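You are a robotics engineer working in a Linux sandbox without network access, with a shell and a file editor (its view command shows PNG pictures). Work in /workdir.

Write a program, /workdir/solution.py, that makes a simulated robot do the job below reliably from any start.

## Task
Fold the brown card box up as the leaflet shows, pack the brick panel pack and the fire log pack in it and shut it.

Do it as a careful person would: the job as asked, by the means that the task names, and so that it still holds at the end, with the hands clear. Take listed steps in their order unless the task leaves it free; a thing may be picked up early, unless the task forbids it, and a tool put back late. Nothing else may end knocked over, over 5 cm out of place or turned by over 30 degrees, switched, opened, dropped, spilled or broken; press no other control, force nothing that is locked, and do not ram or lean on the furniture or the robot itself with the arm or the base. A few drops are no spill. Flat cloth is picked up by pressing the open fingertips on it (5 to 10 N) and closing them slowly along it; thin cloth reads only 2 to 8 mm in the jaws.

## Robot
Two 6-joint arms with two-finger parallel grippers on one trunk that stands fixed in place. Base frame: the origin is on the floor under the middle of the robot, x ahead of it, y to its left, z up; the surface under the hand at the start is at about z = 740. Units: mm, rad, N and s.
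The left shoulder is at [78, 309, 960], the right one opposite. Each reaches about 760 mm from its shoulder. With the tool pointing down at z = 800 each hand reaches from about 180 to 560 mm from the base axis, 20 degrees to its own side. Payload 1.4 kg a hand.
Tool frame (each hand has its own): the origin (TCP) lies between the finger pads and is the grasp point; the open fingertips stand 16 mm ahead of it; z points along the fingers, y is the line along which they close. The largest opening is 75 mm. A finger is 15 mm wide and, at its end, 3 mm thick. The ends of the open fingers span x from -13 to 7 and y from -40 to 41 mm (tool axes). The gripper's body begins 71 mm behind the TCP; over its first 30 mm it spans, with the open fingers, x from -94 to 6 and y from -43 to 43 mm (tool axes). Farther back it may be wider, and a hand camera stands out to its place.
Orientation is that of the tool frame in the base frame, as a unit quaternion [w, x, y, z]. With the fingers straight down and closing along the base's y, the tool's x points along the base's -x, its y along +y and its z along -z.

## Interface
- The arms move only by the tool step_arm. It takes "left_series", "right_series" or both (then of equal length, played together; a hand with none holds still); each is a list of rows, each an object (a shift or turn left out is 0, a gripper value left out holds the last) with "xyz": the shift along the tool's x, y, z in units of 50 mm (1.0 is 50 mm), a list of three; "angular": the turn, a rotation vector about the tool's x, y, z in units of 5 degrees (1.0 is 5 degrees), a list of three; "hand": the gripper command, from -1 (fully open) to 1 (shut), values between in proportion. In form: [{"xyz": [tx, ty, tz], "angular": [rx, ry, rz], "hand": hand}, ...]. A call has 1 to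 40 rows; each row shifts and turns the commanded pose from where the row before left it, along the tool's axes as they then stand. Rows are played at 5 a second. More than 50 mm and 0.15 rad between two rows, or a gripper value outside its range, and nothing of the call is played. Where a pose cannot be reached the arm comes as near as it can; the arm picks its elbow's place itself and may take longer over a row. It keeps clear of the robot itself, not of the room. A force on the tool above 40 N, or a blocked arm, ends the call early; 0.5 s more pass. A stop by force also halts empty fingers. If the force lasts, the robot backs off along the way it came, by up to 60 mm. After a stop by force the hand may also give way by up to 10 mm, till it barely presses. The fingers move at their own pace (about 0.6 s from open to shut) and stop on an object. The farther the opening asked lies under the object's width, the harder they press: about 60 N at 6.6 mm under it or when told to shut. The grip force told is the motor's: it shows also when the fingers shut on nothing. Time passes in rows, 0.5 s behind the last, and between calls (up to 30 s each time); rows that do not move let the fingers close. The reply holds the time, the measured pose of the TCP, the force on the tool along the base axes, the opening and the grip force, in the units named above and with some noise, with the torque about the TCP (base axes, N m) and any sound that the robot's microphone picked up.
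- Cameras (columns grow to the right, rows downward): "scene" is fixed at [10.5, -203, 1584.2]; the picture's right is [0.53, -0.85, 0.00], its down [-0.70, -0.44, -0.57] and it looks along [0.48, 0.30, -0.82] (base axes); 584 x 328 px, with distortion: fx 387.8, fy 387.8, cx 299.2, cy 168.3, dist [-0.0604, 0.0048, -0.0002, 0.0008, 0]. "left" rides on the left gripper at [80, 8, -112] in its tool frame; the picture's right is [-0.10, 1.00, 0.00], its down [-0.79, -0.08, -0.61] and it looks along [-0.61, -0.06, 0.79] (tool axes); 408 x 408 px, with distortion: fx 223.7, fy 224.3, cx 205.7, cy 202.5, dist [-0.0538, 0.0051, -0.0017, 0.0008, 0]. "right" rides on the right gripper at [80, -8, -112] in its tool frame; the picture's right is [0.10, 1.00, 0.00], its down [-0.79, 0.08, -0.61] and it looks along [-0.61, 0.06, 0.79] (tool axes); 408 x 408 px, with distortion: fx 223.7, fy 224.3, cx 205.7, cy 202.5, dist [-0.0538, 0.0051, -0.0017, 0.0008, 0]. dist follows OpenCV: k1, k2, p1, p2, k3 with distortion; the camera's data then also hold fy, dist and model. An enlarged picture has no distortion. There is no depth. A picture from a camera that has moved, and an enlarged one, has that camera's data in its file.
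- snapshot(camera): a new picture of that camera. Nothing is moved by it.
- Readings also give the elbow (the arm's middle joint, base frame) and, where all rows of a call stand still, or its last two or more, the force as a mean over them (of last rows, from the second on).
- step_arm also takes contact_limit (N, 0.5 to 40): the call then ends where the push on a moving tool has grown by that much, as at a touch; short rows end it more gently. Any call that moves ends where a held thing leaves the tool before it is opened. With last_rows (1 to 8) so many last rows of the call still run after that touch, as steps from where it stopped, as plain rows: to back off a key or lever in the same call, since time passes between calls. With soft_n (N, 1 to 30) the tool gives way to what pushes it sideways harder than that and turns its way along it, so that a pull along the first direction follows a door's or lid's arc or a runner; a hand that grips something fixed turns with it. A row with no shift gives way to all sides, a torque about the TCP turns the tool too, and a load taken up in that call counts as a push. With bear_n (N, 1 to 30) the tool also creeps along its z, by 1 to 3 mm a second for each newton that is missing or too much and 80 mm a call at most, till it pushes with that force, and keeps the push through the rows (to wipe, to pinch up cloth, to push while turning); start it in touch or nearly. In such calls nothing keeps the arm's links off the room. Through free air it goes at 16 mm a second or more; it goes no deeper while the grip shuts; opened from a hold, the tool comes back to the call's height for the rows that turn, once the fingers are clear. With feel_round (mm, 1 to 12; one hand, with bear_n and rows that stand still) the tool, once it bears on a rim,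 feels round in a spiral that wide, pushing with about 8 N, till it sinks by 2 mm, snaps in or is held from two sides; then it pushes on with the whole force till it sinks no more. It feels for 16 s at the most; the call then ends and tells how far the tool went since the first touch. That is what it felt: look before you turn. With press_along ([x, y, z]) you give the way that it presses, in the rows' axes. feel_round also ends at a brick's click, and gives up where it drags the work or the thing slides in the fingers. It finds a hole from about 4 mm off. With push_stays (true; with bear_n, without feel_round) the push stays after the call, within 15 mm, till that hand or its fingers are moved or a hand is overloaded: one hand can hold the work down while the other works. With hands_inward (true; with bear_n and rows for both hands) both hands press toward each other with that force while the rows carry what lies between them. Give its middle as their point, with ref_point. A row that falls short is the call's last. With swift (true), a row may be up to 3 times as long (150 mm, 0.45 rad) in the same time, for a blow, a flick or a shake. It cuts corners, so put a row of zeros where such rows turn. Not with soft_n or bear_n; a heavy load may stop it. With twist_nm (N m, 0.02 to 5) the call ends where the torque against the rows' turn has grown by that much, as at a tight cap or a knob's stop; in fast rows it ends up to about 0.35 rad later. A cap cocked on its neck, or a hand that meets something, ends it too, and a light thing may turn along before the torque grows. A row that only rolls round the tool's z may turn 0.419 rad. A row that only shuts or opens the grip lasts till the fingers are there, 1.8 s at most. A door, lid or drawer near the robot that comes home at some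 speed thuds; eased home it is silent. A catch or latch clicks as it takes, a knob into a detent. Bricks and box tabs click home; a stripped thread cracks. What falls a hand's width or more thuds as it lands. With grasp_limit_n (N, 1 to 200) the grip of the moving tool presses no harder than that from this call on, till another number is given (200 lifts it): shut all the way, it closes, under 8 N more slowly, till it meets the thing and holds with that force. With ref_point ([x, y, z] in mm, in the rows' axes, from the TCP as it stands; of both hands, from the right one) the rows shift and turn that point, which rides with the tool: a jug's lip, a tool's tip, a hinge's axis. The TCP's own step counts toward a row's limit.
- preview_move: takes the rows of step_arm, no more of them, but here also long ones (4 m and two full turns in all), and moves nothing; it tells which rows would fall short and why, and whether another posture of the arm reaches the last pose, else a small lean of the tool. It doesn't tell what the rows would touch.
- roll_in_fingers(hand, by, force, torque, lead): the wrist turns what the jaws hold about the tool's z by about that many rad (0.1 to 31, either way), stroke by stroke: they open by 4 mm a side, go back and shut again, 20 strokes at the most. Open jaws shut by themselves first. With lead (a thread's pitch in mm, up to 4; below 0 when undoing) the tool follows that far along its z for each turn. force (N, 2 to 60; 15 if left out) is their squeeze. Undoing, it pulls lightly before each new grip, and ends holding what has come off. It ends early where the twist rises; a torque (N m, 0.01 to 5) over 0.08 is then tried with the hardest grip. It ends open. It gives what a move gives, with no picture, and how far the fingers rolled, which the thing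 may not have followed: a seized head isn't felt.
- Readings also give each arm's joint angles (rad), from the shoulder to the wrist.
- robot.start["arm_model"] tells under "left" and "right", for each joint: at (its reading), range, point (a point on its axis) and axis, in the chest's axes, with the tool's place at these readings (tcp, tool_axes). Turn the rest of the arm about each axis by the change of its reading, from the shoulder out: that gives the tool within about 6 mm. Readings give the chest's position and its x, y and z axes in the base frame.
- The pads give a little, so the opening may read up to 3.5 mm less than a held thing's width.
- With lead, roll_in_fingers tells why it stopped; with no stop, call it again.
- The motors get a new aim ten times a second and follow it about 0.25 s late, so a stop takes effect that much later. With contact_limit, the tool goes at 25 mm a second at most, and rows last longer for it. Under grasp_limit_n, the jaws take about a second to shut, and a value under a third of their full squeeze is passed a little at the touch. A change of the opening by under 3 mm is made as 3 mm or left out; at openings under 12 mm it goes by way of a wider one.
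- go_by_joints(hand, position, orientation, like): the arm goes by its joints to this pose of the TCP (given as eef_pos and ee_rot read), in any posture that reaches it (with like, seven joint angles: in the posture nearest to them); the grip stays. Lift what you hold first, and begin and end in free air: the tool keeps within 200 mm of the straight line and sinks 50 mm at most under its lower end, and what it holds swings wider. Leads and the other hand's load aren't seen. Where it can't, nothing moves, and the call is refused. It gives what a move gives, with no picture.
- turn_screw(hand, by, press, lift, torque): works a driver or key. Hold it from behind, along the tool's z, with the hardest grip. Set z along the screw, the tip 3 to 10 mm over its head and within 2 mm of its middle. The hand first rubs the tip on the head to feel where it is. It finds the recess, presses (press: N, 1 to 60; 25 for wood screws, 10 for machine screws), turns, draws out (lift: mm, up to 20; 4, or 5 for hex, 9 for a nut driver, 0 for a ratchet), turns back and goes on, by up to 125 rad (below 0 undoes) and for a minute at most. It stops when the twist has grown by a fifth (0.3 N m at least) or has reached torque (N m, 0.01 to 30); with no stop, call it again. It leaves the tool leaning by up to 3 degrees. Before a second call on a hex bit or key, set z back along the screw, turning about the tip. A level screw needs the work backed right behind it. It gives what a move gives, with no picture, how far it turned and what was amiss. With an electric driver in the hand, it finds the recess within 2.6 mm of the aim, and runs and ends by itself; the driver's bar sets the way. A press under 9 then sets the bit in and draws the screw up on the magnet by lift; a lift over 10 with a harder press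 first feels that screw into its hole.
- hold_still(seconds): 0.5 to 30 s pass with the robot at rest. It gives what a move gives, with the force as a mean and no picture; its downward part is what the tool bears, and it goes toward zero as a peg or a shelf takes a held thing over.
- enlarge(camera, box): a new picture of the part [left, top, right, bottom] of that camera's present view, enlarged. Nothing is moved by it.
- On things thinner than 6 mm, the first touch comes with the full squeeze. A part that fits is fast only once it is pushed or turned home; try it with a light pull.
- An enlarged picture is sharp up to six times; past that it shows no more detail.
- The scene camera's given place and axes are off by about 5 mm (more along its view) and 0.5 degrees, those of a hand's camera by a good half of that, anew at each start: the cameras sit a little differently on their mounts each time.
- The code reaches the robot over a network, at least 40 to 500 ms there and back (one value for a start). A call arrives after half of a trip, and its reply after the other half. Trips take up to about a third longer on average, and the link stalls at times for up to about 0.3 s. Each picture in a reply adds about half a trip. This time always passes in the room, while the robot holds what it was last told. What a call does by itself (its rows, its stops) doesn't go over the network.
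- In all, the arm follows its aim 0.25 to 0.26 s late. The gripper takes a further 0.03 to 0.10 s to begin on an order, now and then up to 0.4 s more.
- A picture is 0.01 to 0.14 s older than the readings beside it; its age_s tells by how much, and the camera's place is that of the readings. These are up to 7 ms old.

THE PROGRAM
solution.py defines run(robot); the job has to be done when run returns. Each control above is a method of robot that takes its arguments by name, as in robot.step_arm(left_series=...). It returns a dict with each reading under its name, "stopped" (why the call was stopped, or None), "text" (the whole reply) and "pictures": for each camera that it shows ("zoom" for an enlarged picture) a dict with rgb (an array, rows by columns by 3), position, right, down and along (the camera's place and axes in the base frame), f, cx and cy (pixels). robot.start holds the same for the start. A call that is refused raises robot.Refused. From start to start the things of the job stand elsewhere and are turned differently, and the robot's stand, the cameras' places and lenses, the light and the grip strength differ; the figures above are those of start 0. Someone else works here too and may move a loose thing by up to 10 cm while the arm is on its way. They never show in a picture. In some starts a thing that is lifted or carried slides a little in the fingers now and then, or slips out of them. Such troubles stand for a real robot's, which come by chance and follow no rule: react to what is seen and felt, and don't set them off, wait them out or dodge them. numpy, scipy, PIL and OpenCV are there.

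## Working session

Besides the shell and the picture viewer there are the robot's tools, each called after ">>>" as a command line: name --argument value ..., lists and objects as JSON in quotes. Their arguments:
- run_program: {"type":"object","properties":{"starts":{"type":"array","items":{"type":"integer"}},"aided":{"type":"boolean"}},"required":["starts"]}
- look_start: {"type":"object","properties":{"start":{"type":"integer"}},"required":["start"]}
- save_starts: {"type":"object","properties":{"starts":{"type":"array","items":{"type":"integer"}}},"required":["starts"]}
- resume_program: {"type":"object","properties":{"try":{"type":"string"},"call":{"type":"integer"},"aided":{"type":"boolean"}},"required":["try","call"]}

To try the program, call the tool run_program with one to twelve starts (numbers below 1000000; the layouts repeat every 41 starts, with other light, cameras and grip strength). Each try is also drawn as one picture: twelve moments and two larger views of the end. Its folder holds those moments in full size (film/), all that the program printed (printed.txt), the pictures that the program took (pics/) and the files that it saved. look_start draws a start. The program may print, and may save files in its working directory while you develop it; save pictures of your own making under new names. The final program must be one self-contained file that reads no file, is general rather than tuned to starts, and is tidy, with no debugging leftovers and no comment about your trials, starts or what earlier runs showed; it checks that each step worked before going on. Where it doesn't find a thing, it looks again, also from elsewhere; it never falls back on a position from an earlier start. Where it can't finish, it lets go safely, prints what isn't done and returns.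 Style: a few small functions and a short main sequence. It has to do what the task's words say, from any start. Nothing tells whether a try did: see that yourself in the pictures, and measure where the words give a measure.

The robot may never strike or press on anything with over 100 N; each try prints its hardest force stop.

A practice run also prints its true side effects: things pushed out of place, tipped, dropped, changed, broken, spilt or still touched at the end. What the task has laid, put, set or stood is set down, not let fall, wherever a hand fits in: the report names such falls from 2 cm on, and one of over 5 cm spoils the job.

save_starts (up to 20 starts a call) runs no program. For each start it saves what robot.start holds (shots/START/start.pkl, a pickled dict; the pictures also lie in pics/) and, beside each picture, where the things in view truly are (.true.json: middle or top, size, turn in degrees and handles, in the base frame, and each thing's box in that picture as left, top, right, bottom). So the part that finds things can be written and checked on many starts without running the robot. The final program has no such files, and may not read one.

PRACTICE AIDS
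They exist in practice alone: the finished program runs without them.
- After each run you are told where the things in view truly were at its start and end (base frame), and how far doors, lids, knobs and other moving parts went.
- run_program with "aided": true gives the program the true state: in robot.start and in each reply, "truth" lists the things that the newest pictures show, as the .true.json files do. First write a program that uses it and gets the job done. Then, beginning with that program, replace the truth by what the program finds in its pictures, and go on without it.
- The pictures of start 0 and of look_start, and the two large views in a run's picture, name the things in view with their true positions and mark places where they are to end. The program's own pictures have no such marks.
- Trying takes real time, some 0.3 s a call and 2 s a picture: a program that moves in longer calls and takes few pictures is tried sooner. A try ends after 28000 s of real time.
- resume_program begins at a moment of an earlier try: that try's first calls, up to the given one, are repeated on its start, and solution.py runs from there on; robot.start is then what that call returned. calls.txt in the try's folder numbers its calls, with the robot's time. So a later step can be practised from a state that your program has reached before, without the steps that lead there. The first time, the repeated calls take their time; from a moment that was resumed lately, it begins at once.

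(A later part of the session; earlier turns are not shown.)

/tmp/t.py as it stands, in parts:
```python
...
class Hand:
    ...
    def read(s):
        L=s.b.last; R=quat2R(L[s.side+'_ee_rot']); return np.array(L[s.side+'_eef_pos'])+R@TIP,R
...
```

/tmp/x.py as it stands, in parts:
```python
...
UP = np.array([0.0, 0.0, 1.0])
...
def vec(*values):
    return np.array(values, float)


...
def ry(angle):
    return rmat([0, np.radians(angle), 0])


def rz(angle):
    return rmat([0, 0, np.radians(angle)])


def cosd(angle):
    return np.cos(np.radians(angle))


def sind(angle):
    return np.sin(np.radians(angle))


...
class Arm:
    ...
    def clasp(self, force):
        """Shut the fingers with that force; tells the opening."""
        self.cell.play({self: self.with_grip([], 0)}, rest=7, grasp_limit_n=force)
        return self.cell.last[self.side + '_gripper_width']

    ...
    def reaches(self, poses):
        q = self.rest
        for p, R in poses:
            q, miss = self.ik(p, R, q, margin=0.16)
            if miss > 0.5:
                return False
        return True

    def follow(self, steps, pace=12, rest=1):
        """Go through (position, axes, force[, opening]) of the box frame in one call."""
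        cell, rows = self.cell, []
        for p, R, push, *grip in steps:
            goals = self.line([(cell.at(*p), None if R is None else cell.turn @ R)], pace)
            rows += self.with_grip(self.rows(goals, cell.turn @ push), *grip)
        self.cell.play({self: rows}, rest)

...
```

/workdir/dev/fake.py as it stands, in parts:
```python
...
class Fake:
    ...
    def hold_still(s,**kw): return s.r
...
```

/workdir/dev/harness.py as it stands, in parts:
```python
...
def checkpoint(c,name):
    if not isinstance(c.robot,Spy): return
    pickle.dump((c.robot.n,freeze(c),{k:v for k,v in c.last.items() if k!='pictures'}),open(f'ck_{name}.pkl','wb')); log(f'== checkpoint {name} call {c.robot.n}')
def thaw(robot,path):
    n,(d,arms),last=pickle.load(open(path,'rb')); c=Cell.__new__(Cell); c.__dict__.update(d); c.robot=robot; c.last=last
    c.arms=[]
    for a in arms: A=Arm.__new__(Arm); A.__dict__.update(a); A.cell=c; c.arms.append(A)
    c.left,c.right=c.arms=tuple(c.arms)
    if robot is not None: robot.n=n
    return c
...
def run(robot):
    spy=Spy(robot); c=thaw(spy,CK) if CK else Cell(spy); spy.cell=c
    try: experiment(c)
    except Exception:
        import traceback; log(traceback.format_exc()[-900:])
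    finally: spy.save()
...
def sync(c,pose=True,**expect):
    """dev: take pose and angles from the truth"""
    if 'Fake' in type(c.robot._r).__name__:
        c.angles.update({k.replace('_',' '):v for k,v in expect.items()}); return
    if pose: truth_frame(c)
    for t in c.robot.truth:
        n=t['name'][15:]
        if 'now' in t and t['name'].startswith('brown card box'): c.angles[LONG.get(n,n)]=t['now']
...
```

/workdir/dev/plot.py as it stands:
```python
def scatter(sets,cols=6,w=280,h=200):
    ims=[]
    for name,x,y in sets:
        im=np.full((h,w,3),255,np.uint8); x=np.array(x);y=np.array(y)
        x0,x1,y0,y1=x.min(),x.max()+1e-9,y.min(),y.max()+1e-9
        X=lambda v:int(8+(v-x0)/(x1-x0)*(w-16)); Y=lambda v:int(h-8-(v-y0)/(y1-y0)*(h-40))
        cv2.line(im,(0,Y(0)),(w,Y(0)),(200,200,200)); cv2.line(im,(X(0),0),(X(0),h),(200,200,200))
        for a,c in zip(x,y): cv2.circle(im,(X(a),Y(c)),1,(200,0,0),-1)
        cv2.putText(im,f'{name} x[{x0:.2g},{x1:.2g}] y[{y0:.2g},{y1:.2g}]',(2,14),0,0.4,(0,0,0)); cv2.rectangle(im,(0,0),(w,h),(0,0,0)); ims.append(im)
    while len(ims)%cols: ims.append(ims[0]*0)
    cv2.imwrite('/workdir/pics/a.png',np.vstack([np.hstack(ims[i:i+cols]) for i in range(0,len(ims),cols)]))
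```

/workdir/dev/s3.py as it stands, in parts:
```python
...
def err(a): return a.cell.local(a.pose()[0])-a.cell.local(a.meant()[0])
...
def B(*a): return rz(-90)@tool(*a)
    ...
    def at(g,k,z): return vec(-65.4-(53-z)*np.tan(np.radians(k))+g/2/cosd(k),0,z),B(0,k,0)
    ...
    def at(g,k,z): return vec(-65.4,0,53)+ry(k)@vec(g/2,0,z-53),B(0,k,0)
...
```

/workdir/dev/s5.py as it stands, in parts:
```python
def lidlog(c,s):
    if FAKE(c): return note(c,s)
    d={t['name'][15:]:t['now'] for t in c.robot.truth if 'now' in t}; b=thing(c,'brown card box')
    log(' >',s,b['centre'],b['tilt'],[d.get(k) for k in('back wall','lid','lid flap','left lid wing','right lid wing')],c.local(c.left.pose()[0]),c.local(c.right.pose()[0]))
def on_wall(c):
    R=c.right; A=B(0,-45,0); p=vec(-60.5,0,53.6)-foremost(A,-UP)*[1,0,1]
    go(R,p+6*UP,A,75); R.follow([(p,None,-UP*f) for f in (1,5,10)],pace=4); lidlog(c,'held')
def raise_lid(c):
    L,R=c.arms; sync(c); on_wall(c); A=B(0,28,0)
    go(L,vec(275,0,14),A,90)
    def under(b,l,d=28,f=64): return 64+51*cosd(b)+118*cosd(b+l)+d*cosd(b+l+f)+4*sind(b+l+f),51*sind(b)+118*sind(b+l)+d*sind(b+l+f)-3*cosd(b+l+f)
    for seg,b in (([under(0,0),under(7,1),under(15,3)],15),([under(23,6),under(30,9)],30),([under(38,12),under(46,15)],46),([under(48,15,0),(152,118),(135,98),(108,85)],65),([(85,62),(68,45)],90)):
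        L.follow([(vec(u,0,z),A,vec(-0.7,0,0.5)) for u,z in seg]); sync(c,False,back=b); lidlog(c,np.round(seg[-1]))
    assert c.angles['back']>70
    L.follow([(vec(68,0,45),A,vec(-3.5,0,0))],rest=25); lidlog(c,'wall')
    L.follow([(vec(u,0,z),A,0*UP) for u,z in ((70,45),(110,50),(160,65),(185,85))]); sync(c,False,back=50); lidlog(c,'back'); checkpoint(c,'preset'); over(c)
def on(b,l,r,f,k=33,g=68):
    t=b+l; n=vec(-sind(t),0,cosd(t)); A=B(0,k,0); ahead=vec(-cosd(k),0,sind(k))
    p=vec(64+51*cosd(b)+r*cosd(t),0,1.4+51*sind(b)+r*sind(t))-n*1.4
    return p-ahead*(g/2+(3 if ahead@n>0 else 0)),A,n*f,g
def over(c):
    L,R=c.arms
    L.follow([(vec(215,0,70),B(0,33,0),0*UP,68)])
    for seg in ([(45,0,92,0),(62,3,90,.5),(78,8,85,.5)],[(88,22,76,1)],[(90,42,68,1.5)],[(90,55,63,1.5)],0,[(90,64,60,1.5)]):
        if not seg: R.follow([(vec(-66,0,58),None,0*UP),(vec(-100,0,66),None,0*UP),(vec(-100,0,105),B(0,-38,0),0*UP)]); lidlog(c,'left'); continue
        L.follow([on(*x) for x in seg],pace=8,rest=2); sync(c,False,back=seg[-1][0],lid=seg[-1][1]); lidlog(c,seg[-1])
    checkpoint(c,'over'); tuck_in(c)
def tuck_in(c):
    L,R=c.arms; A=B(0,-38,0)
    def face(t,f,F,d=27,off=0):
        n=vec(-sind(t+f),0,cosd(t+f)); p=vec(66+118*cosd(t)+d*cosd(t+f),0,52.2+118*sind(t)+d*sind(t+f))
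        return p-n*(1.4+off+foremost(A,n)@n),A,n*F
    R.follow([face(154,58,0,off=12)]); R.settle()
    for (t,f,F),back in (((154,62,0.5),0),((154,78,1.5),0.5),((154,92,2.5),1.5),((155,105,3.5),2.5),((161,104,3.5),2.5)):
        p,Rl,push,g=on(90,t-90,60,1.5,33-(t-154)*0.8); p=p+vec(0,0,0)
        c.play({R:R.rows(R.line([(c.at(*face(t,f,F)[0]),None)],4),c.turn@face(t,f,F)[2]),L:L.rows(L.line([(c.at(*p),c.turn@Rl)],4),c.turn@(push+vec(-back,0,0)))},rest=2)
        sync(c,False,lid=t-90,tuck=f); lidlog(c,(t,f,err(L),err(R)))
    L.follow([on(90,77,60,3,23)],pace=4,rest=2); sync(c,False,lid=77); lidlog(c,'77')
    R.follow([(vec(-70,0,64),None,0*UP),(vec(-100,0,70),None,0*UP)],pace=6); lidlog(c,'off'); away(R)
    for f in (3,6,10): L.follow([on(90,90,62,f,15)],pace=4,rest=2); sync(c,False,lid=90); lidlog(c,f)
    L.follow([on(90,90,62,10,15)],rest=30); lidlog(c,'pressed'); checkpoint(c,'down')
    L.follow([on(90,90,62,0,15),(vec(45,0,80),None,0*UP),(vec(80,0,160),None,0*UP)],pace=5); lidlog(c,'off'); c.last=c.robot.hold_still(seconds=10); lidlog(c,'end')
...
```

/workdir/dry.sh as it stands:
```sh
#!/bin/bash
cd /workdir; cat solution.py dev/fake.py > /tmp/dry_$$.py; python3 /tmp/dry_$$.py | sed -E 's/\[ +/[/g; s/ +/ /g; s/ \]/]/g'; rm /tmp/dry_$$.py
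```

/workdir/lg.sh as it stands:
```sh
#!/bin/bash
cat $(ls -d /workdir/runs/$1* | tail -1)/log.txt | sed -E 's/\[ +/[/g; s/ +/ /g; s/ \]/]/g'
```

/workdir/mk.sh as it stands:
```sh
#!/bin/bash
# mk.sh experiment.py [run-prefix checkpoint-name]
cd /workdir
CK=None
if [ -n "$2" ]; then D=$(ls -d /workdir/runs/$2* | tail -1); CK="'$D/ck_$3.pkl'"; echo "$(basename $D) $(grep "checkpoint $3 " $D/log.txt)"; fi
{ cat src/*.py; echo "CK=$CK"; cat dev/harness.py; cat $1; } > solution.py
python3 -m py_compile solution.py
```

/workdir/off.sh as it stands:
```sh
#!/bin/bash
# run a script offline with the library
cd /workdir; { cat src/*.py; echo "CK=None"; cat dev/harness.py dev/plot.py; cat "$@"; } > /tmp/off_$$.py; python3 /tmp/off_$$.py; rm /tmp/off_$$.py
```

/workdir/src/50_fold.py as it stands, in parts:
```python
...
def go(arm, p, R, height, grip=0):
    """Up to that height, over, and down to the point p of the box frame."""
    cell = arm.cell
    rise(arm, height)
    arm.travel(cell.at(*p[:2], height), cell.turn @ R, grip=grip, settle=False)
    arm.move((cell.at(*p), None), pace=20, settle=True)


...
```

View /workdir/runs/052_start0/film.png

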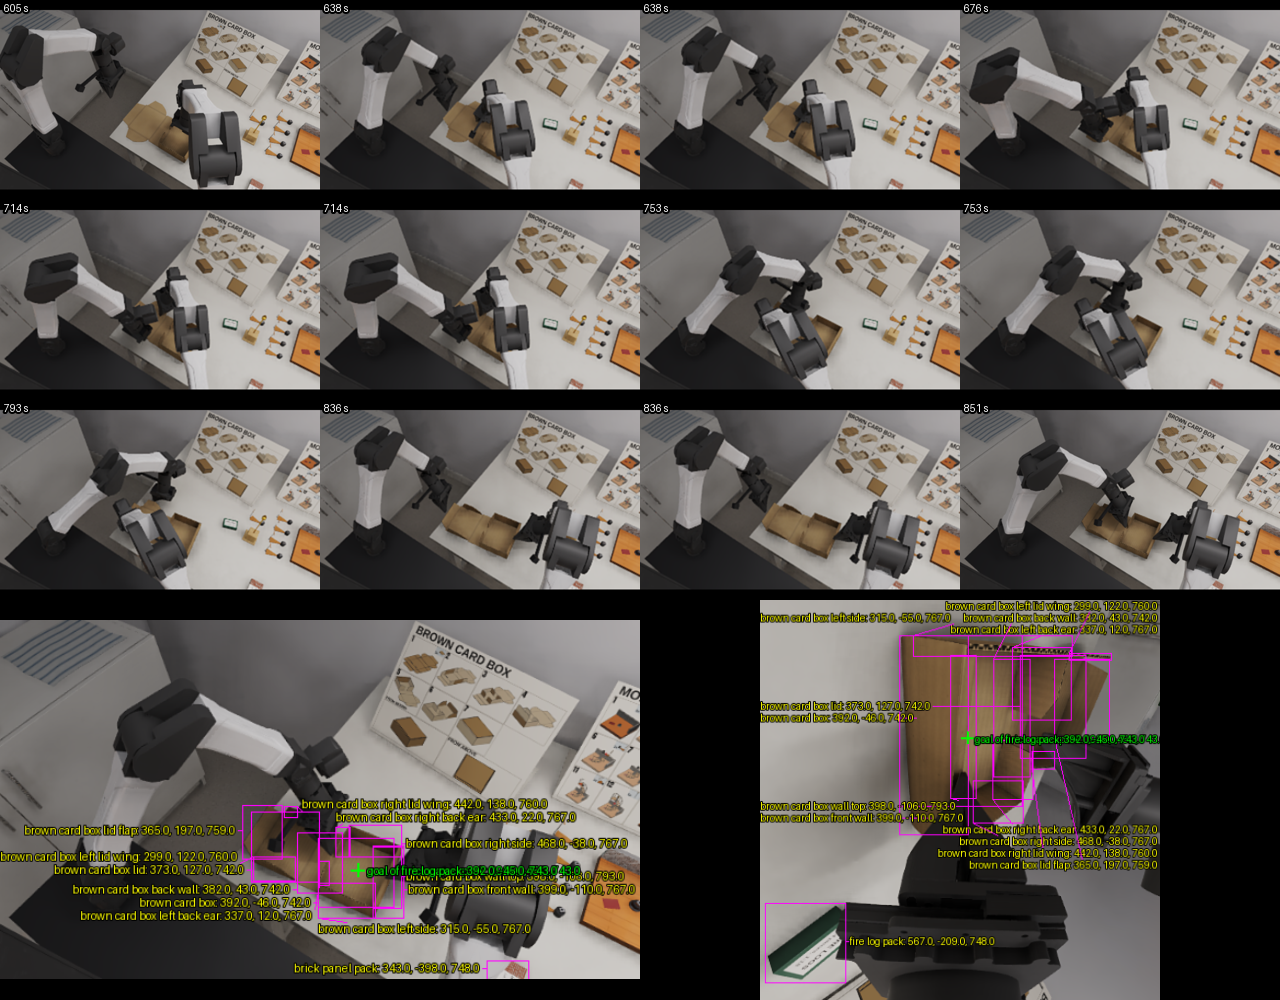

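```bash
cd /workdir && python3 - <<'E'
s=open('dev/s5.py').read()
a=s.index('def raise_lid'); b=s.index('def on(b,l')
s=s[:a]+'''def raise_lid(c):
    L,R=c.arms; sync(c); on_wall(c); f0=c.angles['tuck']
    def tuck(T,d=16):
        b=0.92*T; phi=min(T+f0,106)
        return vec(64+51*cosd(b)+118*cosd(T)+d*cosd(phi),0,1.4+51*sind(b)+118*sind(T)+d*sind(phi)),B(0,90-phi,0),vec(cosd(T),0,sind(T))*min(1.5,T/10)
    go(L,*tuck(0,55)[:2],90,grip=28); L.follow([tuck(0,18)],pace=8); w=L.clasp(20); lidlog(c,f'pinch {w}')
    for seg in ((5,12,22,32),(42,52,62,70)):
        L.follow([tuck(T) for T in seg]); sync(c,False,back=seg[-1]); lidlog(c,(seg[-1],err(L)))
    c.last=c.robot.hold_still(seconds=5)
    L.follow([tuck(T)[:2]+(0*UP,) for T in (60,50,40,32)]); L.run([L.goal],grip=30,rest=2); L.follow([tuck(32,65)[:2]+(0*UP,)]); sync(c,False,back=26); lidlog(c,'released'); checkpoint(c,'preset'); over(c)
'''+s[b:]
a=s.index('def over'); b=s.index('def tuck_in')
s=s[:a]+'''def over(c):
    L,R=c.arms
    L.follow([(vec(275,0,130),B(0,33,0),0*UP,68),(vec(275,0,32),B(0,33,0),0*UP)],pace=20)
    for seg in ([(18,2,112,0),(28,4,100,.5)],[(42,7,88,1),(56,11,76,1)],[(70,17,65,1.5),(82,25,62,2)],[(89,35,61,2)],[(90,46,60,2)],[(90,56,60,2)],0,[(90,64,60,2)]):
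        if not seg: R.follow([(vec(-66,0,58),None,0*UP),(vec(-100,0,66),None,0*UP),(vec(-100,0,105),B(0,-38,0),0*UP)]); lidlog(c,'left'); continue
        L.follow([on(*x) for x in seg],pace=8,rest=2); sync(c,False,back=seg[-1][0],lid=seg[-1][1]); lidlog(c,seg[-1])
    checkpoint(c,'over'); tuck_in(c)
'''+s[b:]
open('dev/s5.py','w').write(s)
E
./mk.sh "dev/s3.py dev/s4.py dev/s5.py" 048 wings && ./dry.sh
```

```text
048_start0 == checkpoint wings call 387
 > held {}
 > pinch 0.0 {}
 > (32, array([0.4, -0.7, 0.2])) {'leftfinger-tuck': 8}
Traceback (most recent call last):
 File "/tmp/dry_7788.py", line 688, in run
 try: experiment(c)
 ~~~~~~~~~~^^^
 File "/tmp/dry_7788.py", line 907, in experiment
 for f in stages[CK.split('ck_')[1][:-4]]: f(c)
 ~^^^
 File "/tmp/dry_7788.py", line 875, in raise_lid
 L.follow([tuck(T) for T in seg]); sync(c,False,back=seg[-1]); lidlog(c,(seg[-1],err(L)))
 ~~~~~~~~^^^^^^^^^^^^^^^^^^^^^^^^
 File "/tmp/dry_7788.py", line 337, in follow
 goals = self.line([(cell.at(*p), None if R is None else cell.turn @ R)], pace)
 File "/tmp/dry_7788.py", line 238, in line
 raise Failed(f'the {self.side} arm cannot reach {np.round(p)}')
Failed: the left arm cannot reach [379. 75. 914.]
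```

```bash
cd /workdir && cat > /tmp/t.py <<'E'
c=thaw(None,'/workdir/runs/043_start0/ck_front.pkl'); L,R=c.arms
for ox,oy in ((372,-40),(400,-100),(372,0),(400,0)):
  c.origin=vec(ox,oy,740); c.turn=rz(90)
  for side in (0,12,24,36):
    o=[]
    for T in (40,55,70,85):
        best=None
        for phi in range(60,150,3):
            p=vec(64+169*cosd(T)+16*cosd(phi),0,169*sind(T)+16*sind(phi)); A=ry(90-phi)@B(-side,0,0)
            if L.reaches([(c.at(*p),c.turn@A)]): best=phi
        o.append(best)
    print(ox,oy,side,o)
E
./off.sh dev/s3.py /tmp/t.py
```

```text
372 -40 0 [120, 108, 99, 90]
372 -40 12 [132, 123, 111, 105]
372 -40 24 [144, 135, 123, 114]
372 -40 36 [147, 147, 135, 126]
400 -100 0 [105, 96, 87, 81]
400 -100 12 [120, 111, 102, 93]
400 -100 24 [132, 123, 114, 105]
400 -100 36 [147, 135, 126, 114]
372 0 0 [126, 114, 102, 96]
372 0 12 [141, 129, 117, 108]
372 0 24 [147, 141, 132, 123]
372 0 36 [147, 147, 144, 135]
400 0 0 [123, 111, 99, 93]
400 0 12 [138, 129, 117, 108]
400 0 24 [147, 144, 132, 120]
400 0 36 [147, 147, 147, 135]
```

```bash
cd /workdir && python3 - <<'E'
s=open('dev/s5.py').read()
s=s.replace("phi=min(T+f0,106)","phi=min(T+f0,114)").replace("B(0,90-phi,0),vec(cosd(T)","ry(90-phi)@B(-26,0,0),vec(cosd(T)")
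open('dev/s5.py','w').write(s)
E
./mk.sh "dev/s3.py dev/s4.py dev/s5.py" 048 wings && ./dry.sh
```

```text
048_start0 == checkpoint wings call 387
 > held {}
 > pinch 0.0 {}
 > (32, array([0.3, -0.6, 0.2])) {'leftfinger-tuck': 8}
 > (70, array([0.7, -1.1, 0.3])) {'leftfinger-tuck': 8}
 > released {'left-tuck': 4}
== checkpoint preset call 404
 > (28, 4, 100, 0.5) {'left-tuck': 4, 'leftfinger-tuck': 7, 'leftfinger-lid': 7}
 > (56, 11, 76, 1) {'left-tuck': 3, 'leftfinger-tuck': 7, 'leftfinger-lid': 8}
 > (82, 25, 62, 2) {'left-tuck': 0, 'leftfinger-tuck': 7, 'left-lid': 1}
 > (89, 35, 61, 2) {'left-right wing': 10, 'leftfinger-lid': 8}
 > (90, 46, 60, 2) {}
 > (90, 56, 60, 2) {}
 > left {}
 > (90, 64, 60, 2) {}
== checkpoint over call 413
 > (154, 62, array([1. , -0.7, -0.1]), array([-0.8, -0.2, 0.4])) {}
 > (154, 78, array([1. , -0.7, -0.1]), array([-0.8, -0.2, 0.4])) {}
 > (154, 92, array([1. , -0.7, -0.1]), array([-0.8, -0.2, 0.4])) {}
 > (155, 105, array([0.4, -1. , 0.4]), array([-0.8, -0.2, 0.4])) {}
 > (161, 104, array([0.4, -1. , 0.4]), array([1. , 0.7, 0.2])) {}
 > 77 {}
 > off {}
 > 3 {}
 > 6 {}
 > 10 {}
 > pressed {}
== checkpoint down call 427
 > off {}
 > end {}
```

```bash
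cd /workdir && sed -i 's/vec(275,0,130)/vec(290,0,135)/; s/vec(275,0,32)/vec(290,0,32)/' dev/s5.py && ./mk.sh "dev/s3.py dev/s4.py dev/s5.py" 048 wings && ./dry.sh | head -12
```

```text
048_start0 == checkpoint wings call 387
 > held {}
 > pinch 0.0 {}
 > (32, array([0.3, -0.6, 0.2])) {'leftfinger-tuck': 8}
 > (70, array([0.7, -1.1, 0.3])) {'leftfinger-tuck': 8}
 > released {'left-tuck': 4}
== checkpoint preset call 404
 > (28, 4, 100, 0.5) {'left-tuck': 4, 'leftfinger-tuck': 7, 'leftfinger-lid': 7}
 > (56, 11, 76, 1) {'left-tuck': 3, 'leftfinger-tuck': 7, 'leftfinger-lid': 8}
 > (82, 25, 62, 2) {'left-tuck': 0, 'leftfinger-tuck': 7, 'left-lid': 1}
 > (89, 35, 61, 2) {'left-right wing': 10, 'leftfinger-lid': 8}
 > (90, 46, 60, 2) {}
 > (90, 56, 60, 2) {}
```

>>> resume_program --try "048_start0" --call 387 --aided true

```text
start 0: the program ran to its end; ended at 940 s after 48 calls; force stops 0; side effects: none; picture: runs/053_start0/film.png
truly, at the start (base frame, mm): brown card box middle [400.0, 26.0, 741.0], turned -66.0 degrees; brick panel pack middle [437.0, -188.0, 748.0], turned -82.0 degrees; brown card box inside top [402.0, 27.0, 743.0], turned -66.0 degrees; fire log pack middle [567.0, -209.0, 748.0], turned -74.0 degrees; brass tie rod middle [555.0, -309.0, 836.0], turned 90.0 degrees; brown card box right front ear middle [359.0, -103.0, 741.0], turned to -0.0 degrees (shut 90.0, open 0.0); brown card box right side middle [441.0, -67.0, 741.0], turned to -0.0 degrees (shut 90.0, open 0.0); stair tread middle [532.0, -420.0, 773.0], turned 96.0 degrees; brown card box inner wall middle [265.0, -32.0, 741.0], turned to -0.0 degrees (shut 90.0, open 0.0); brown card box wall top middle [292.0, -21.0, 741.0], turned to -0.0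 degrees (shut 90.0, open 0.0); stair tread middle [653.0, -307.0, 773.0], turned 84.0 degrees; brown card box front wall middle [318.0, -10.0, 741.0], turned to -0.0 degrees (shut 90.0, open 0.0); brown card box right back ear middle [523.0, -31.0, 741.0], turned to 0.0 degrees (shut 90.0, open 0.0); brown card box left back ear middle [441.0, 156.0, 741.0], turned to 0.0 degrees (shut 90.0, open 0.0); brown card box left lid wing middle [526.0, 181.0, 741.0], turned to 0.0 degrees (shut 90.0, open 0.0); brown card box back wall middle [483.0, 62.0, 741.0], turned to -0.0 degrees (shut 90.0, open 0.0)
truly, at the end (base frame, mm): brown card box middle [391.0, -45.0, 742.0], turned 6.0 degrees; brick panel pack middle [343.0, -398.0, 748.0], turned 180.0 degrees; fire log pack middle [567.0, -209.0, 748.0], turned -74.0 degrees; brown card box lid middle [391.0, -38.0, 789.0], turned to 95.5 degrees (shut 90.0, open 0.0); brown card box back wall middle [384.0, 20.0, 767.0], turned to 87.7 degrees (shut 90.0, open 0.0); brown card box left back ear middle [337.0, 10.0, 767.0], turned to 89.6 degrees (shut 90.0, open 0.0); brown card box right back ear middle [432.0, 21.0, 767.0], turned to 89.5 degrees (shut 90.0, open 0.0); brown card box right lid wing middle [461.0, -32.0, 770.0], turned to 94.5 degrees (shut 90.0, open 0.0); brown card box left lid wing middle [318.0, -48.0, 770.0], turned to 88.0 degrees (shut 90.0, open 0.0); brown card box left side middle [315.0, -54.0, 767.0], turned to 89.8 degrees (shut 90.0, open 0.0); brown card box right side middle [467.0, -37.0, 767.0], turned to 89.8 degrees (shut 90.0, open 0.0); brown card box wall top middle [398.0, -106.0, 793.0], turned to 89.1 degrees (shut 90.0, open 0.0); brown card box lid flap middle [397.0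, -97.0, 765.0], turned to 84.2 degrees (shut 90.0, open 0.0); brown card box front wall middle [398.0, -109.0, 767.0], turned to 89.4 degrees (shut 90.0, open 0.0); brass tie rod middle [555.0, -309.0, 836.0], turned 90.0 degrees; stair tread middle [532.0, -420.0, 773.0], turned 96.0 degrees
truly, parts that move: brown card box right front ear turns from 90 (shut) to 0 (open) degrees: -0 at the start, -0 to -0 on the way, -0 at the end; brown card box right side turns from 90 (shut) to 0 (open) degrees: -0 at the start, -0 to 89.8 on the way, 89.8 at the end; brown card box inner wall turns from 90 (shut) to 0 (open) degrees: -0 at the start, -0 to -0 on the way, -0 at the end; brown card box wall top turns from 90 (shut) to 0 (open) degrees: -0 at the start, -0 to 89.1 on the way, 89.1 at the end; brown card box front wall turns from 90 (shut) to 0 (open) degrees: -0 at the start, -0 to 90.5 on the way, 89.4 at the end; brown card box right back ear turns from 90 (shut) to 0 (open) degrees: 0 at the start, 0 to 90.1 on the way, 89.5 at the end; brown card box left back ear turns from 90 (shut) to 0 (open) degrees: 0 at the start, 0 to 90.1 on the way, 89.6 at the end; brown card box left lid wing turns from 90 (shut) to 0 (open) degrees: 0 at the start, 0 to 88 on the way, 88 at the end
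```

```bash
cd /workdir && ./lg.sh
```

```text
 > held [392.0, -46.0, 742.0] 0 [-0.0, 0.0, 56.4, 85.0, 95.2] [302.6 28.9 152.3] [-61.2 2.2 51.5]
 > pinch 2.4 [392.0, -46.0, 742.0] 0 [-0.0, -0.0, 56.4, 85.0, 95.2] [243. 0. 17.7] [-60.5 1.8 51.7]
 > (32, array([4. , -2. , -0.5])) [392.0, -46.0, 742.0] 1 [20.2, 11.4, 56.2, 85.0, 95.2] [212.9 -2. 104.5] [-60.6 2.3 51.3]
 > (70, array([6.1, -2.5, 5.2])) [391.0, -46.0, 743.0] 1 [56.8, 11.1, 44.9, 85.0, 95.2] [126. -2.5 178.1] [-60.3 2.6 51.6]
 > released [391.0, -45.0, 741.0] 0 [26.4, 0.4, 56.7, 85.0, 95.2] [210.2 0.4 154.6] [-59.5 2.3 51.6]
== checkpoint preset call 407
 > (28, 4, 100, 0.5) [391.0, -45.0, 741.0] 0 [34.0, 2.2, 56.6, 85.0, 95.2] [225. 0.5 58.] [-59.2 2.7 51.5]
 > (56, 11, 76, 1) [391.0, -45.0, 742.0] 0 [60.2, 8.3, 56.6, 85.0, 95.2] [152.2 1.7 95.5] [-59.2 2.7 51.5]
 > (82, 25, 62, 2) [391.0, -45.0, 742.0] 0 [90.5, 11.7, 56.6, 85.0, 95.2] [82.5 2. 97.1] [-59.2 2.7 51.5]
 > (89, 35, 61, 2) [391.0, -45.0, 742.0] 0 [90.5, 30.5, 56.6, 85.0, 95.2] [64.9 2.9 86.1] [-59.2 2.7 51.5]
 > (90, 46, 60, 2) [391.0, -45.0, 742.0] 0 [90.5, 43.1, 56.6, 85.1, 95.2] [54.2 2.8 78.1] [-59.2 2.7 51.5]
 > (90, 56, 60, 2) [391.0, -45.0, 741.0] 0 [90.5, 53.2, 56.6, 87.1, 95.2] [46.8 2.9 70.4] [-59.2 2.7 51.5]
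 > left [391.0, -49.0, 741.0] 0 [90.5, 52.1, 56.6, 87.1, 95.2] [45. 2.9 69.8] [-100.2 -1.3 105.9]
 > (90, 64, 60, 2) [392.0, -52.0, 741.0] 0 [90.5, 56.7, 56.6, 87.2, 95.2] [39.1 2.3 65.7] [-100.5 -0.5 105.8]
== checkpoint over call 416
 > (154, 62, array([-0.3, 1.2, 4.1]), array([-1.4, -1.5, 2.7])) [392.0, -49.0, 741.0] 0 [90.3, 59.8, 72.7, 87.2, 95.2] [38.9 1.2 65.5] [-64.2 -1.4 92.]
 > (154, 78, array([-2.7, -0.6, 6.3]), array([-0.5, -0.9, 2.2])) [391.0, -46.0, 742.0] 0 [90.2, 61.0, 82.0, 87.2, 95.2] [36.5 -0.6 67.8] [-58.8 -0.9 86.1]
 > (154, 92, array([-2.8, -0.6, 6.4]), array([0.5, -0.9, 3.5])) [392.0, -46.0, 741.0] 0 [90.1, 60.7, 94.5, 87.2, 95.2] [36.4 -0.6 67.8] [-53.1 -0.9 83.9]
 > (155, 105, array([-3.8, -0.3, 6.6]), array([2.2, -1.2, 4.1])) [392.0, -46.0, 741.0] 0 [90.0, 61.4, 108.9, 87.2, 95.2] [35.1 -0.3 67.5] [-46.8 -1.2 80.1]
 > (161, 104, array([-3.8, -0. , 7.]), array([4.6, -1. , 6.])) [392.0, -46.0, 741.0] 0 [90.5, 65.6, 111.7, 87.4, 95.2] [34.1 -0. 64.6] [-46.9 -1. 70.]
 > 77 [391.0, -45.0, 741.0] 0 [85.9, 77.1, 102.8, 87.5, 95.1] [37.3 -0.7 59.4] [-47.2 0.1 66.2]
 > off [391.0, -45.0, 741.0] 0 [86.0, 77.7, 94.1, 87.5, 95.0] [37.4 0.2 58.3] [-98.9 1.9 71.1]
 > 3 [391.0, -45.0, 741.0] 0 [87.5, 91.7, 87.9, 87.8, 94.6] [35.3 -0.7 46.7] [-196.7 81.1 152.8]
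 > 6 [391.0, -45.0, 741.0] 0 [87.5, 92.8, 86.9, 87.9, 94.5] [35.5 -0.1 44.1] [-196.7 81.1 152.8]
 > 10 [391.0, -45.0, 741.0] 0 [87.7, 95.5, 84.2, 88.0, 94.5] [36.3 0.5 40.3] [-196.7 81.1 152.8]
 > pressed [391.0, -45.0, 741.0] 0 [87.7, 95.5, 84.2, 88.0, 94.5] [35.9 0.1 40.3] [-196.9 81.6 152.9]
== checkpoint down call 433
 > off [391.0, -45.0, 742.0] 0 [87.7, 95.5, 84.2, 88.0, 94.5] [79.9 1.8 155.6] [-197.2 82.2 152.5]
 > end [391.0, -45.0, 742.0] 0 [87.7, 95.5, 84.2, 88.0, 94.5] [79.8 0.3 158.4] [-197.1 82.8 152.3]
```

View /workdir/runs/053_start0/film.png

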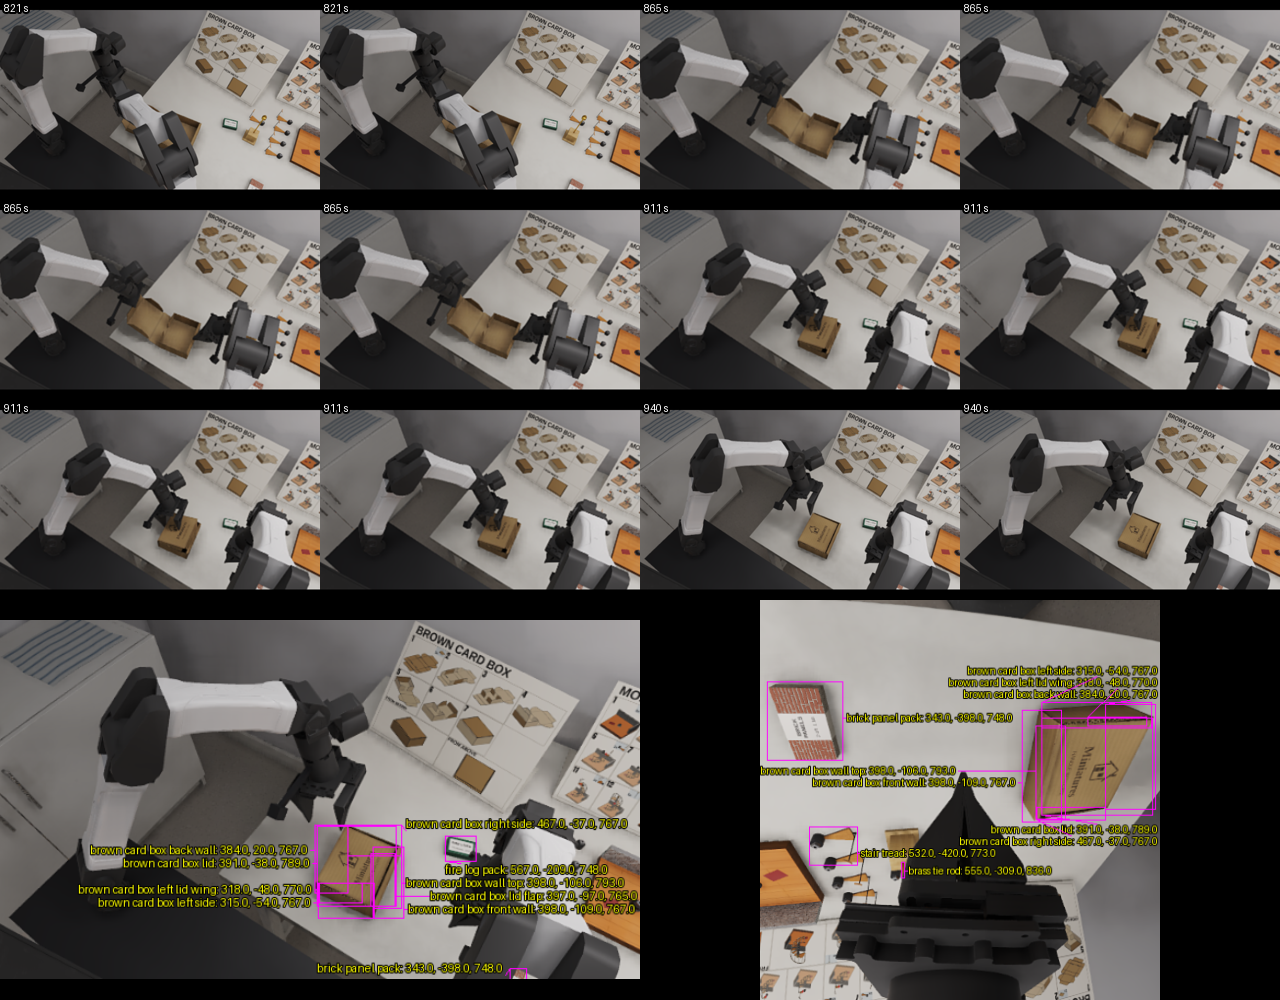

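```bash
cd /workdir && ls runs/053_start0 runs/053_start0/film && for r in 043 048 049 050; do echo "== $r"; ./lg.sh $r | grep -E "seat|lift|hold" | cut -c1-170; done
```

```text
runs/053_start0:
calls.txt
ck_down.pkl
ck_over.pkl
ck_preset.pkl
film
film.png
log.txt
out.pkl
printed.txt
solution.py

runs/053_start0/film:
00_821s.png
01_821s.png
02_865s.png
03_865s.png
04_865s.png
05_865s.png
06_911s.png
07_911s.png
08_911s.png
09_911s.png
10_940s.png
11_940s.png
== 043
 > hold #292 box(381,-56,742;89) FW=89 IW=90 LB=83 LF=90 LS=89 RB=85 RS=89 WT=89
 seat [-3. -1. 0.6] end r 43.3 a 61
 > lift True #301 box(381,-57,742;89) FW=89 IW=90 LB=83 LF=90 LS=89 RB=85 RS=89 TF=55 WT=89
 > hold #319 box(381,-57,742;89) FW=89 IW=90 LB=83 LF=90 LS=89 RB=85 RS=89 TF=102 WT=89
 seat [-0.4 -0.8 2.] end r 44.6 a 110
 > lift False #330 box(379,-56,742;88) FW=89 IW=90 LB=83 LF=90 LS=89 LW=9 RB=85 RS=89 TF=102 WT=89
 seat [2. -1.8 1.8] end r 37.1 a 78
 > lift True #340 box(379,-56,742;88) FW=89 IW=90 LB=83 LF=90 LS=89 LW=80 RB=85 RS=89 TF=102 WT=89
 > hold #358 box(379,-56,742;88) FW=89 IW=90 LB=83 LF=90 LS=89 LW=98 RB=85 RS=89 TF=102 WT=89
 seat [-2. 4.9 -0.8] end r 38.1 a 55
 > lift True #367 box(380,-54,742;90) FW=89 IW=90 LB=83 LF=90 LS=89 LW=99 RB=85 RS=89 RW=45 TF=102 WT=89
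== 048
 > hold #291 box(381,-56,742;89) FW=89 IW=90 LB=83 LS=89 RB=85 RS=89 WT=89
 seat [-2.7 -2.6 1.5] end r 43.9 a 62
 > lift True #298 box(381,-57,742;89) FW=89 IW=90 LB=83 LS=89 RB=85 RS=89 TF=56 WT=89
 > hold #314 box(381,-57,742;89) FW=89 IW=90 LB=83 LS=89 RB=85 RS=89 TF=57 WT=89
 seat [2. -1.1 1.7] end r 41.7 a 52
 > lift True #323 box(379,-56,742;88) FW=89 IW=90 LB=83 LS=89 LW=49 RB=85 RS=89 TF=56 WT=89
 > hold #341 box(379,-56,742;88) IW=90 LB=83 LF=90 LS=89 LW=86 RB=85 RS=89 TF=56 WT=89
 seat [-2.6 4.8 -1.4] end r 45.4 a 146
 > lift False #352 box(383,-53,742;91) IW=90 LB=83 LF=90 LS=89 LW=85 RB=85 RS=89 TF=56 WT=89
 seat [-1.8 4. -0.9] end r 44.3 a 143
 > lift False #361 box(387,-50,742;94) IW=90 LB=83 LF=90 LS=89 LW=85 RB=85 RS=89 RW=1 TF=56 WT=89
 seat [0.1 3.2 -0.9] end r 38.5 a 69
 > lift True #372 box(392,-46,742;96) IW=90 LB=83 LF=90 LS=89 LW=85 RB=85 RS=89 RW=62 TF=56 WT=89
== 049
 > hold [-5.4 6.3 -6.4] #290 box(381,-56,742;89) FW=89 IW=90 LB=83 LS=89 RB=85 RS=89 WT=89
 seat [-2.4 3.6 -0.1] end r 42.9 a 145
 > lift False #301 box(383,-54,742;91) FW=89 IW=90 LB=83 LS=89 RB=85 RS=89 WT=89
== 050
 > hold #291 box(381,-56,742;89) FW=89 IW=90 LB=83 LS=89 RB=85 RS=89 WT=89
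 seat [-1.2 3.3 -0.6] end r 34.7 a 131
 > lift False #302 box(381,-56,742;89) FW=89 IW=90 LB=83 LS=89 RB=85 RS=89 RW=4 WT=89
 seat [-0.7 3.5 -0.5] end r 40.0 a 57
 > lift True #313 box(381,-56,742;89) FW=89 IW=90 LB=83 LS=89 RB=85 RS=89 RW=54 WT=89
 > hold #333 box(380,-57,742;89) FW=89 IW=90 LB=83 LS=89 RB=85 RS=89 RW=50 WT=89
 seat [1.2 -0.6 1.1] end r 44.2 a 99
 > lift False #344 box(380,-57,742;89) FW=89 IW=90 LB=83 LS=89 RB=85 RS=89 RW=50 WT=89
 seat [1.1 -1.1 1.4] end r 42.7 a 99
 > lift False #354 box(380,-57,742;89) FW=89 IW=90 LB=83 LS=89 RB=85 RS=89 RW=50 WT=89
 seat [1.6 -1.4 1.5] end r 43.7 a 100
 > lift False #365 box(380,-57,742;89) FW=89 IW=90 LB=83 LS=89 RB=85 RS=89 RW=50 WT=89
```

```bash
cd /workdir && cat > /tmp/t.py <<'E'
import json,glob,pickle,numpy as np
for n in range(20):
    T={}
    for f in glob.glob(f'/workdir/shots/{n}/pics/*.true.json'):
        t=json.load(open(f))
        for x in (t if isinstance(t,list) else t['things']): T[x['name']]=x
    st=pickle.load(open(f'/workdir/shots/{n}/start.pkl','rb'))
    b=T['brown card box']; o=f"{n:2d} box({b['centre'][0]:.0f},{b['centre'][1]:.0f},{b['yaw']+90:.0f})"
    rod=T.get('brass tie rod'); rp=np.array(rod['centre'][:2]) if rod else None
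    o+=f" rod{rp}"
    for k in('brick panel pack','fire log pack'):
        if k in T:
            p=np.array(T[k]['centre'][:2]); d=p-[60,-300]; az=np.degrees(np.arctan2(d[1],d[0]))
            o+=f" | {k[:4]}({p[0]:.0f},{p[1]:.0f}) y{T[k]['yaw']:.0f} dR{np.hypot(*d):.0f} dL{np.hypot(*(p-[60,300])):.0f} rel{(T[k]['yaw']-az+90)%180-90:.0f} rod{np.linalg.norm(p-rp) if rod else -1:.0f}"
    o+=f" cam{np.round(st['pictures']['scene']['position'])}"
    print(o.replace('. ',' ').replace('.]',']'))
E
python3 /tmp/t.py; cat dev/flatfit.py | head -50; cat dev/v1.py
```

```text
 0 box(400,26,24) rod[ 555 -309] | bric(437,-188) y-82 dR393 dL617 rel81 rod169 | fire(567,-209) y-74 dR515 dL718 rel-84 rod101 cam[  10 -203 1584]
 1 box(319,97,14) rodNone | bric(478,-90) y90 dR468 dL572 rel63 rod-1 | fire(566,-95) y38 dR546 dL642 rel16 rod-1 cam[ 339  562 1529]
 2 box(410,29,33) rodNone | bric(583,-103) y-12 dR559 dL660 rel-33 rod-1 | fire(537,-213) y-56 dR485 dL700 rel-66 rod-1 cam[ -44  771 1570]
 3 box(403,33,35) rod[ 505 -309] | bric(519,-160) y-110 dR480 dL650 rel53 rod150 | fire(631,-52) y162 dR623 dL671 rel-41 rod286 cam[ 184  518 1523]
 4 box(333,20,-15) rod[ 505 -259] | bric(416,-205) y-81 dR368 dL618 rel84 rod104 | fire(683,-135) y-118 dR644 dL760 rel47 rod217 cam[ 214  638 1384]
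 5 box(456,98,-10) rod[ 555 -309] | bric(545,-227) y-37 dR490 dL716 rel-46 rod83 | fire(644,-159) y82 dR601 dL743 rel68 rod174 cam[  29 -415 1702]
 6 box(344,-49,35) rod[ 505 -309] | bric(658,-84) y74 dR636 dL711 rel54 rod272 | fire(428,-237) y141 dR373 dL651 rel-49 rod105 cam[  -83 -1171  1805]
 7 box(485,147,16) rod[ 505 -259] | bric(544,-110) y139 dR520 dL634 rel-62 rod154 | fire(366,-96) y127 dR368 dL500 rel-87 rod214 cam[-435 -868 2134]
 8 box(393,23,24) rodNone | bric(552,-165) y154 dR510 dL677 rel-41 rod-1 | fire(591,-49) y102 dR587 dL635 rel77 rod-1 cam[ 174 -558 1602]
 9 box(381,49,40) rodNone | bric(590,-63) y35 dR581 dL642 rel11 rod-1 | fire(463,-139) y76 dR434 dL596 rel54 rod-1 cam[  68  861 1591]
10 box(478,138,-9) rod[ 555 -208] | bric(414,-50) y78 dR433 dL498 rel43 rod212 | fire(710,-89) y-140 dR683 dL758 rel22 rod195 cam[  56 -369 1694]
11 box(421,23,-20) rod[ 555 -359] | bric(457,-202) y163 dR409 dL640 rel-31 rod185 | fire(694,-187) y62 dR644 dL799 rel52 rod221 cam[ 176 -606 1663]
12 box(431,138,-2) rodNone | bric(534,-63) y-72 dR530 dL597 rel81 rod-1 | fire(677,-37) y92 dR671 dL703 rel69 rod-1 cam[ 228 -608 1641]
13 box(416,214,-22) rodNone | bric(484,-58) y139 dR488 dL555 rel-71 rod-1 | fire(728,72) y9 dR765 dL706 rel-20 rod-1 cam[ 342 -611 1638]
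14 box(404,96,-11) rod[ 555 -258] | bric(444,-140) y90 dR416 dL584 rel67 rod162 | fire(669,-101) y-167 dR641 dL729 rel-5 rod194 cam[ 248  723 1330]
15 box(445,90,-6) rod[ 505 -308] | bric(510,-155) y36 dR473 dL640 rel18 rod153 | fire(645,-121) y-85 dR612 dL721 rel78 rod234 cam[  53 -486 1660]
16 box(451,217,4) rodNone | bric(535,-29) y166 dR547 dL578 rel-44 rod-1 | fire(683,38) y38 dR709 dL676 rel10 rod-1 cam[ 222  680 1375]
17 box(424,-33,-10) rod[ 605 -359] | bric(516,-281) y-49 dR456 dL739 rel-51 rod118 | fire(617,-241) y31 dR560 dL776 rel25 rod119 cam[ 256  457 1716]
18 box(427,148,33) rod[ 505 -259] | bric(635,-135) y180 dR598 dL721 rel-16 rod180 | fire(495,-157) y87 dR458 dL631 rel69 rod102 cam[ 322  661 1469]
19 box(335,110,10) rodNone | bric(530,-39) y-95 dR538 dL580 rel56 rod-1 | fire(410,-112) y57 dR397 dL541 rel29 rod-1 cam[  56 -586 1641]
from scipy.optimize import least_squares
from scipy import ndimage as ndi
def flat_samples(step=5):
    S=8; m=np.zeros((300*S,500*S),np.uint8)
    f=lambda poly:np.round((np.array(poly,float)+[190,150])*S).astype(np.int32)
    for n,(_,_,_,poly) in PANELS.items(): cv2.fillPoly(m,[f(poly)],1)
    for sl in SLOTS: cv2.fillPoly(m,[f(sl)],0)
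    ins=lambda p:m[int((p[1]+150)*S),int((p[0]+190)*S)]
    P=[];N=[];Wd=[]
    for poly in [p[3] for p in PANELS.values()]+SLOTS:
        poly=np.array(poly,float)
        for a,b in zip(poly,np.roll(poly,-1,0)):
            l=np.linalg.norm(b-a)
            if l<4: continue
            k=max(1,int(l/step)); n=np.array([b[1]-a[1],a[0]-b[0]])/l
            for t in (np.arange(k)+.5)/k:
                p=a+(b-a)*t; i,o=ins(p-n),ins(p+n)
                if i==o: continue
                nn=n if i else -n
                P.append([*p,THICK]);N.append([*nn,0]);Wd.append(not ins(p+nn*6))
    return np.array(P),np.array(N),np.array(Wd)
FP,FN,FW=flat_samples()
def brown(rgb):
    x=rgb.astype(np.float32); return (x[...,0]-x[...,2])/(x.sum(-1)+30)
def fitflat(pic,pos,R,own,show=None):
    rgb=pic['rgb'].astype(np.float32); B=cv2.GaussianBlur(brown(rgb),(0,0),0.7); h,w=B.shape
    x=np.zeros(6); pose=lambda x:(pos+x[:3],rmat(x[3:])@R)
    for it,rad in enumerate((30,22,14,8,5,3,2,2)):
        ps=pose(x); uv=project(pic,FP,ps); T=np.cross(FN,[0,0,1]); t=project(pic,FP+T,ps)-uv; n=np.stack([t[:,1],-t[:,0]],1); n/=np.linalg.norm(n,axis=1)[:,None]+1e-9
        n*=np.sign(((project(pic,FP+FN,ps)-uv)*n).sum(1))[:,None]
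        ok=(uv[:,0]>3)&(uv[:,0]<w-4)&(uv[:,1]>3)&(uv[:,1]<h-4)&((FP-ps[0])@ps[1][:,2]>20)&(FW|(rad<6))
        s=np.arange(-rad-2,rad+2.1,0.25); G=(uv[:,None]+s[None,:,None]*n[:,None]).astype(np.float32)
        prof=cv2.remap(B if rad>2 else cv2.GaussianBlur(rgb[...,0]-rgb[...,2],(0,0),0.6)/400,G[...,0],G[...,1],cv2.INTER_LINEAR,borderMode=cv2.BORDER_REPLICATE); ow=cv2.remap(own,G[...,0],G[...,1],cv2.INTER_NEAREST)
        g=(prof[:,:-8]-prof[:,8:])*(ow[:,8:]==0)*(ow[:,:-8]==0); ss=s[4:-4]
        k=np.argmax(g*(1-0.4*np.abs(ss)/rad),1); i=np.arange(len(k)); ok&=g[i,k]>0.035; d=ss[k]
        tgt=uv+d[:,None]*n
        if ok.sum()<20: return None
        f=lambda x:np.r_[((project(pic,FP[ok],pose(x))-tgt[ok])*n[ok]).sum(1),x[:3]/20,x[3:]/0.08]
        r=least_squares(f,x,loss='cauchy',f_scale=max(0.4,rad/5),x_scale=[1,1,1,.005,.005,.005]); x=r.x
    res=r.fun[:-6]; cov=np.linalg.inv(r.jac.T@r.jac)*0.1
    if show is not None:
        im=cv2.resize(pic['rgb'][:,:,::-1],None,fx=2,fy=2)
        for p in project(pic,FP,pose(x)): 
            if abs(p).max()<1000: cv2.circle(im,(int(p[0]*2+1),int(p[1]*2+1)),1,(0,0,255),-1)
        show.append(im)
    return pose(x),np.sum(abs(res)<0.8),np.median(abs(res)),np.sqrt(np.diag(cov)),(np.where(ok)[0],res)
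import pickle,cv2,numpy as np
out=pickle.load(open('runs/003_start0/out.pkl','rb'))
def proj(p,P):
    d=P-p['position']; z=d@p['along']; return np.stack([p['f']*(d@p['right'])/z+p['cx'],p['f']*(d@p['down'])/z+p['cy']],-1)
a=np.radians(24); S=3
u,v=np.meshgrid(np.arange(300,-190,-1/S),np.arange(145,-145,-1/S))
P=np.stack([400+u*np.cos(a)-v*np.sin(a),26+u*np.sin(a)+v*np.cos(a),u*0+743],-1)
acc=np.zeros(u.shape+(3,));w=np.zeros(u.shape)
for c,p,_ in out[:8]:
    m=proj(p,P).astype(np.float32)
    acc+=cv2.remap(p['rgb'].astype(np.float32),m[...,0],m[...,1],cv2.INTER_LINEAR); w+=cv2.remap(np.ones(p['rgb'].shape[:2],np.float32),m[...,0],m[...,1],cv2.INTER_LINEAR)
im=(acc/np.maximum(w,1e-3)[...,None]*1.3).clip(0,255).astype(np.uint8)[::-1,:,::-1].copy()
cv2.imwrite('pics/a.png',im[::-1,::-1])
ims=[cv2.resize(p['rgb'][:,:,::-1],None,fx=1.4,fy=1.4) for c,p,_ in out[8:] if c=='right']
g=lambda x:(255*(x/255.)**0.6).astype(np.uint8)
cv2.imwrite('pics/b.png',g(np.vstack([np.hstack(ims[:3]),np.hstack(ims[3:])])))
```

```bash
cd /workdir && cat > /tmp/t.py <<'E'
import pickle,numpy as np,cv2
ims=[]
for n in (1,3,4,6,7,9,11,13,16,17,18,19):
    st=pickle.load(open(f'/workdir/shots/{n}/start.pkl','rb')); im=st['pictures']['scene']['rgb'][:,:,::-1]
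    im=cv2.resize(im,(480,270),interpolation=cv2.INTER_AREA).copy(); cv2.putText(im,str(n),(5,20),0,0.7,(0,0,255),2); ims.append(im)
cv2.imwrite('pics/a.png',np.vstack([np.hstack(ims[i:i+3]) for i in range(0,12,3)]))
E
python3 /tmp/t.py
```

```text
(no output)
```

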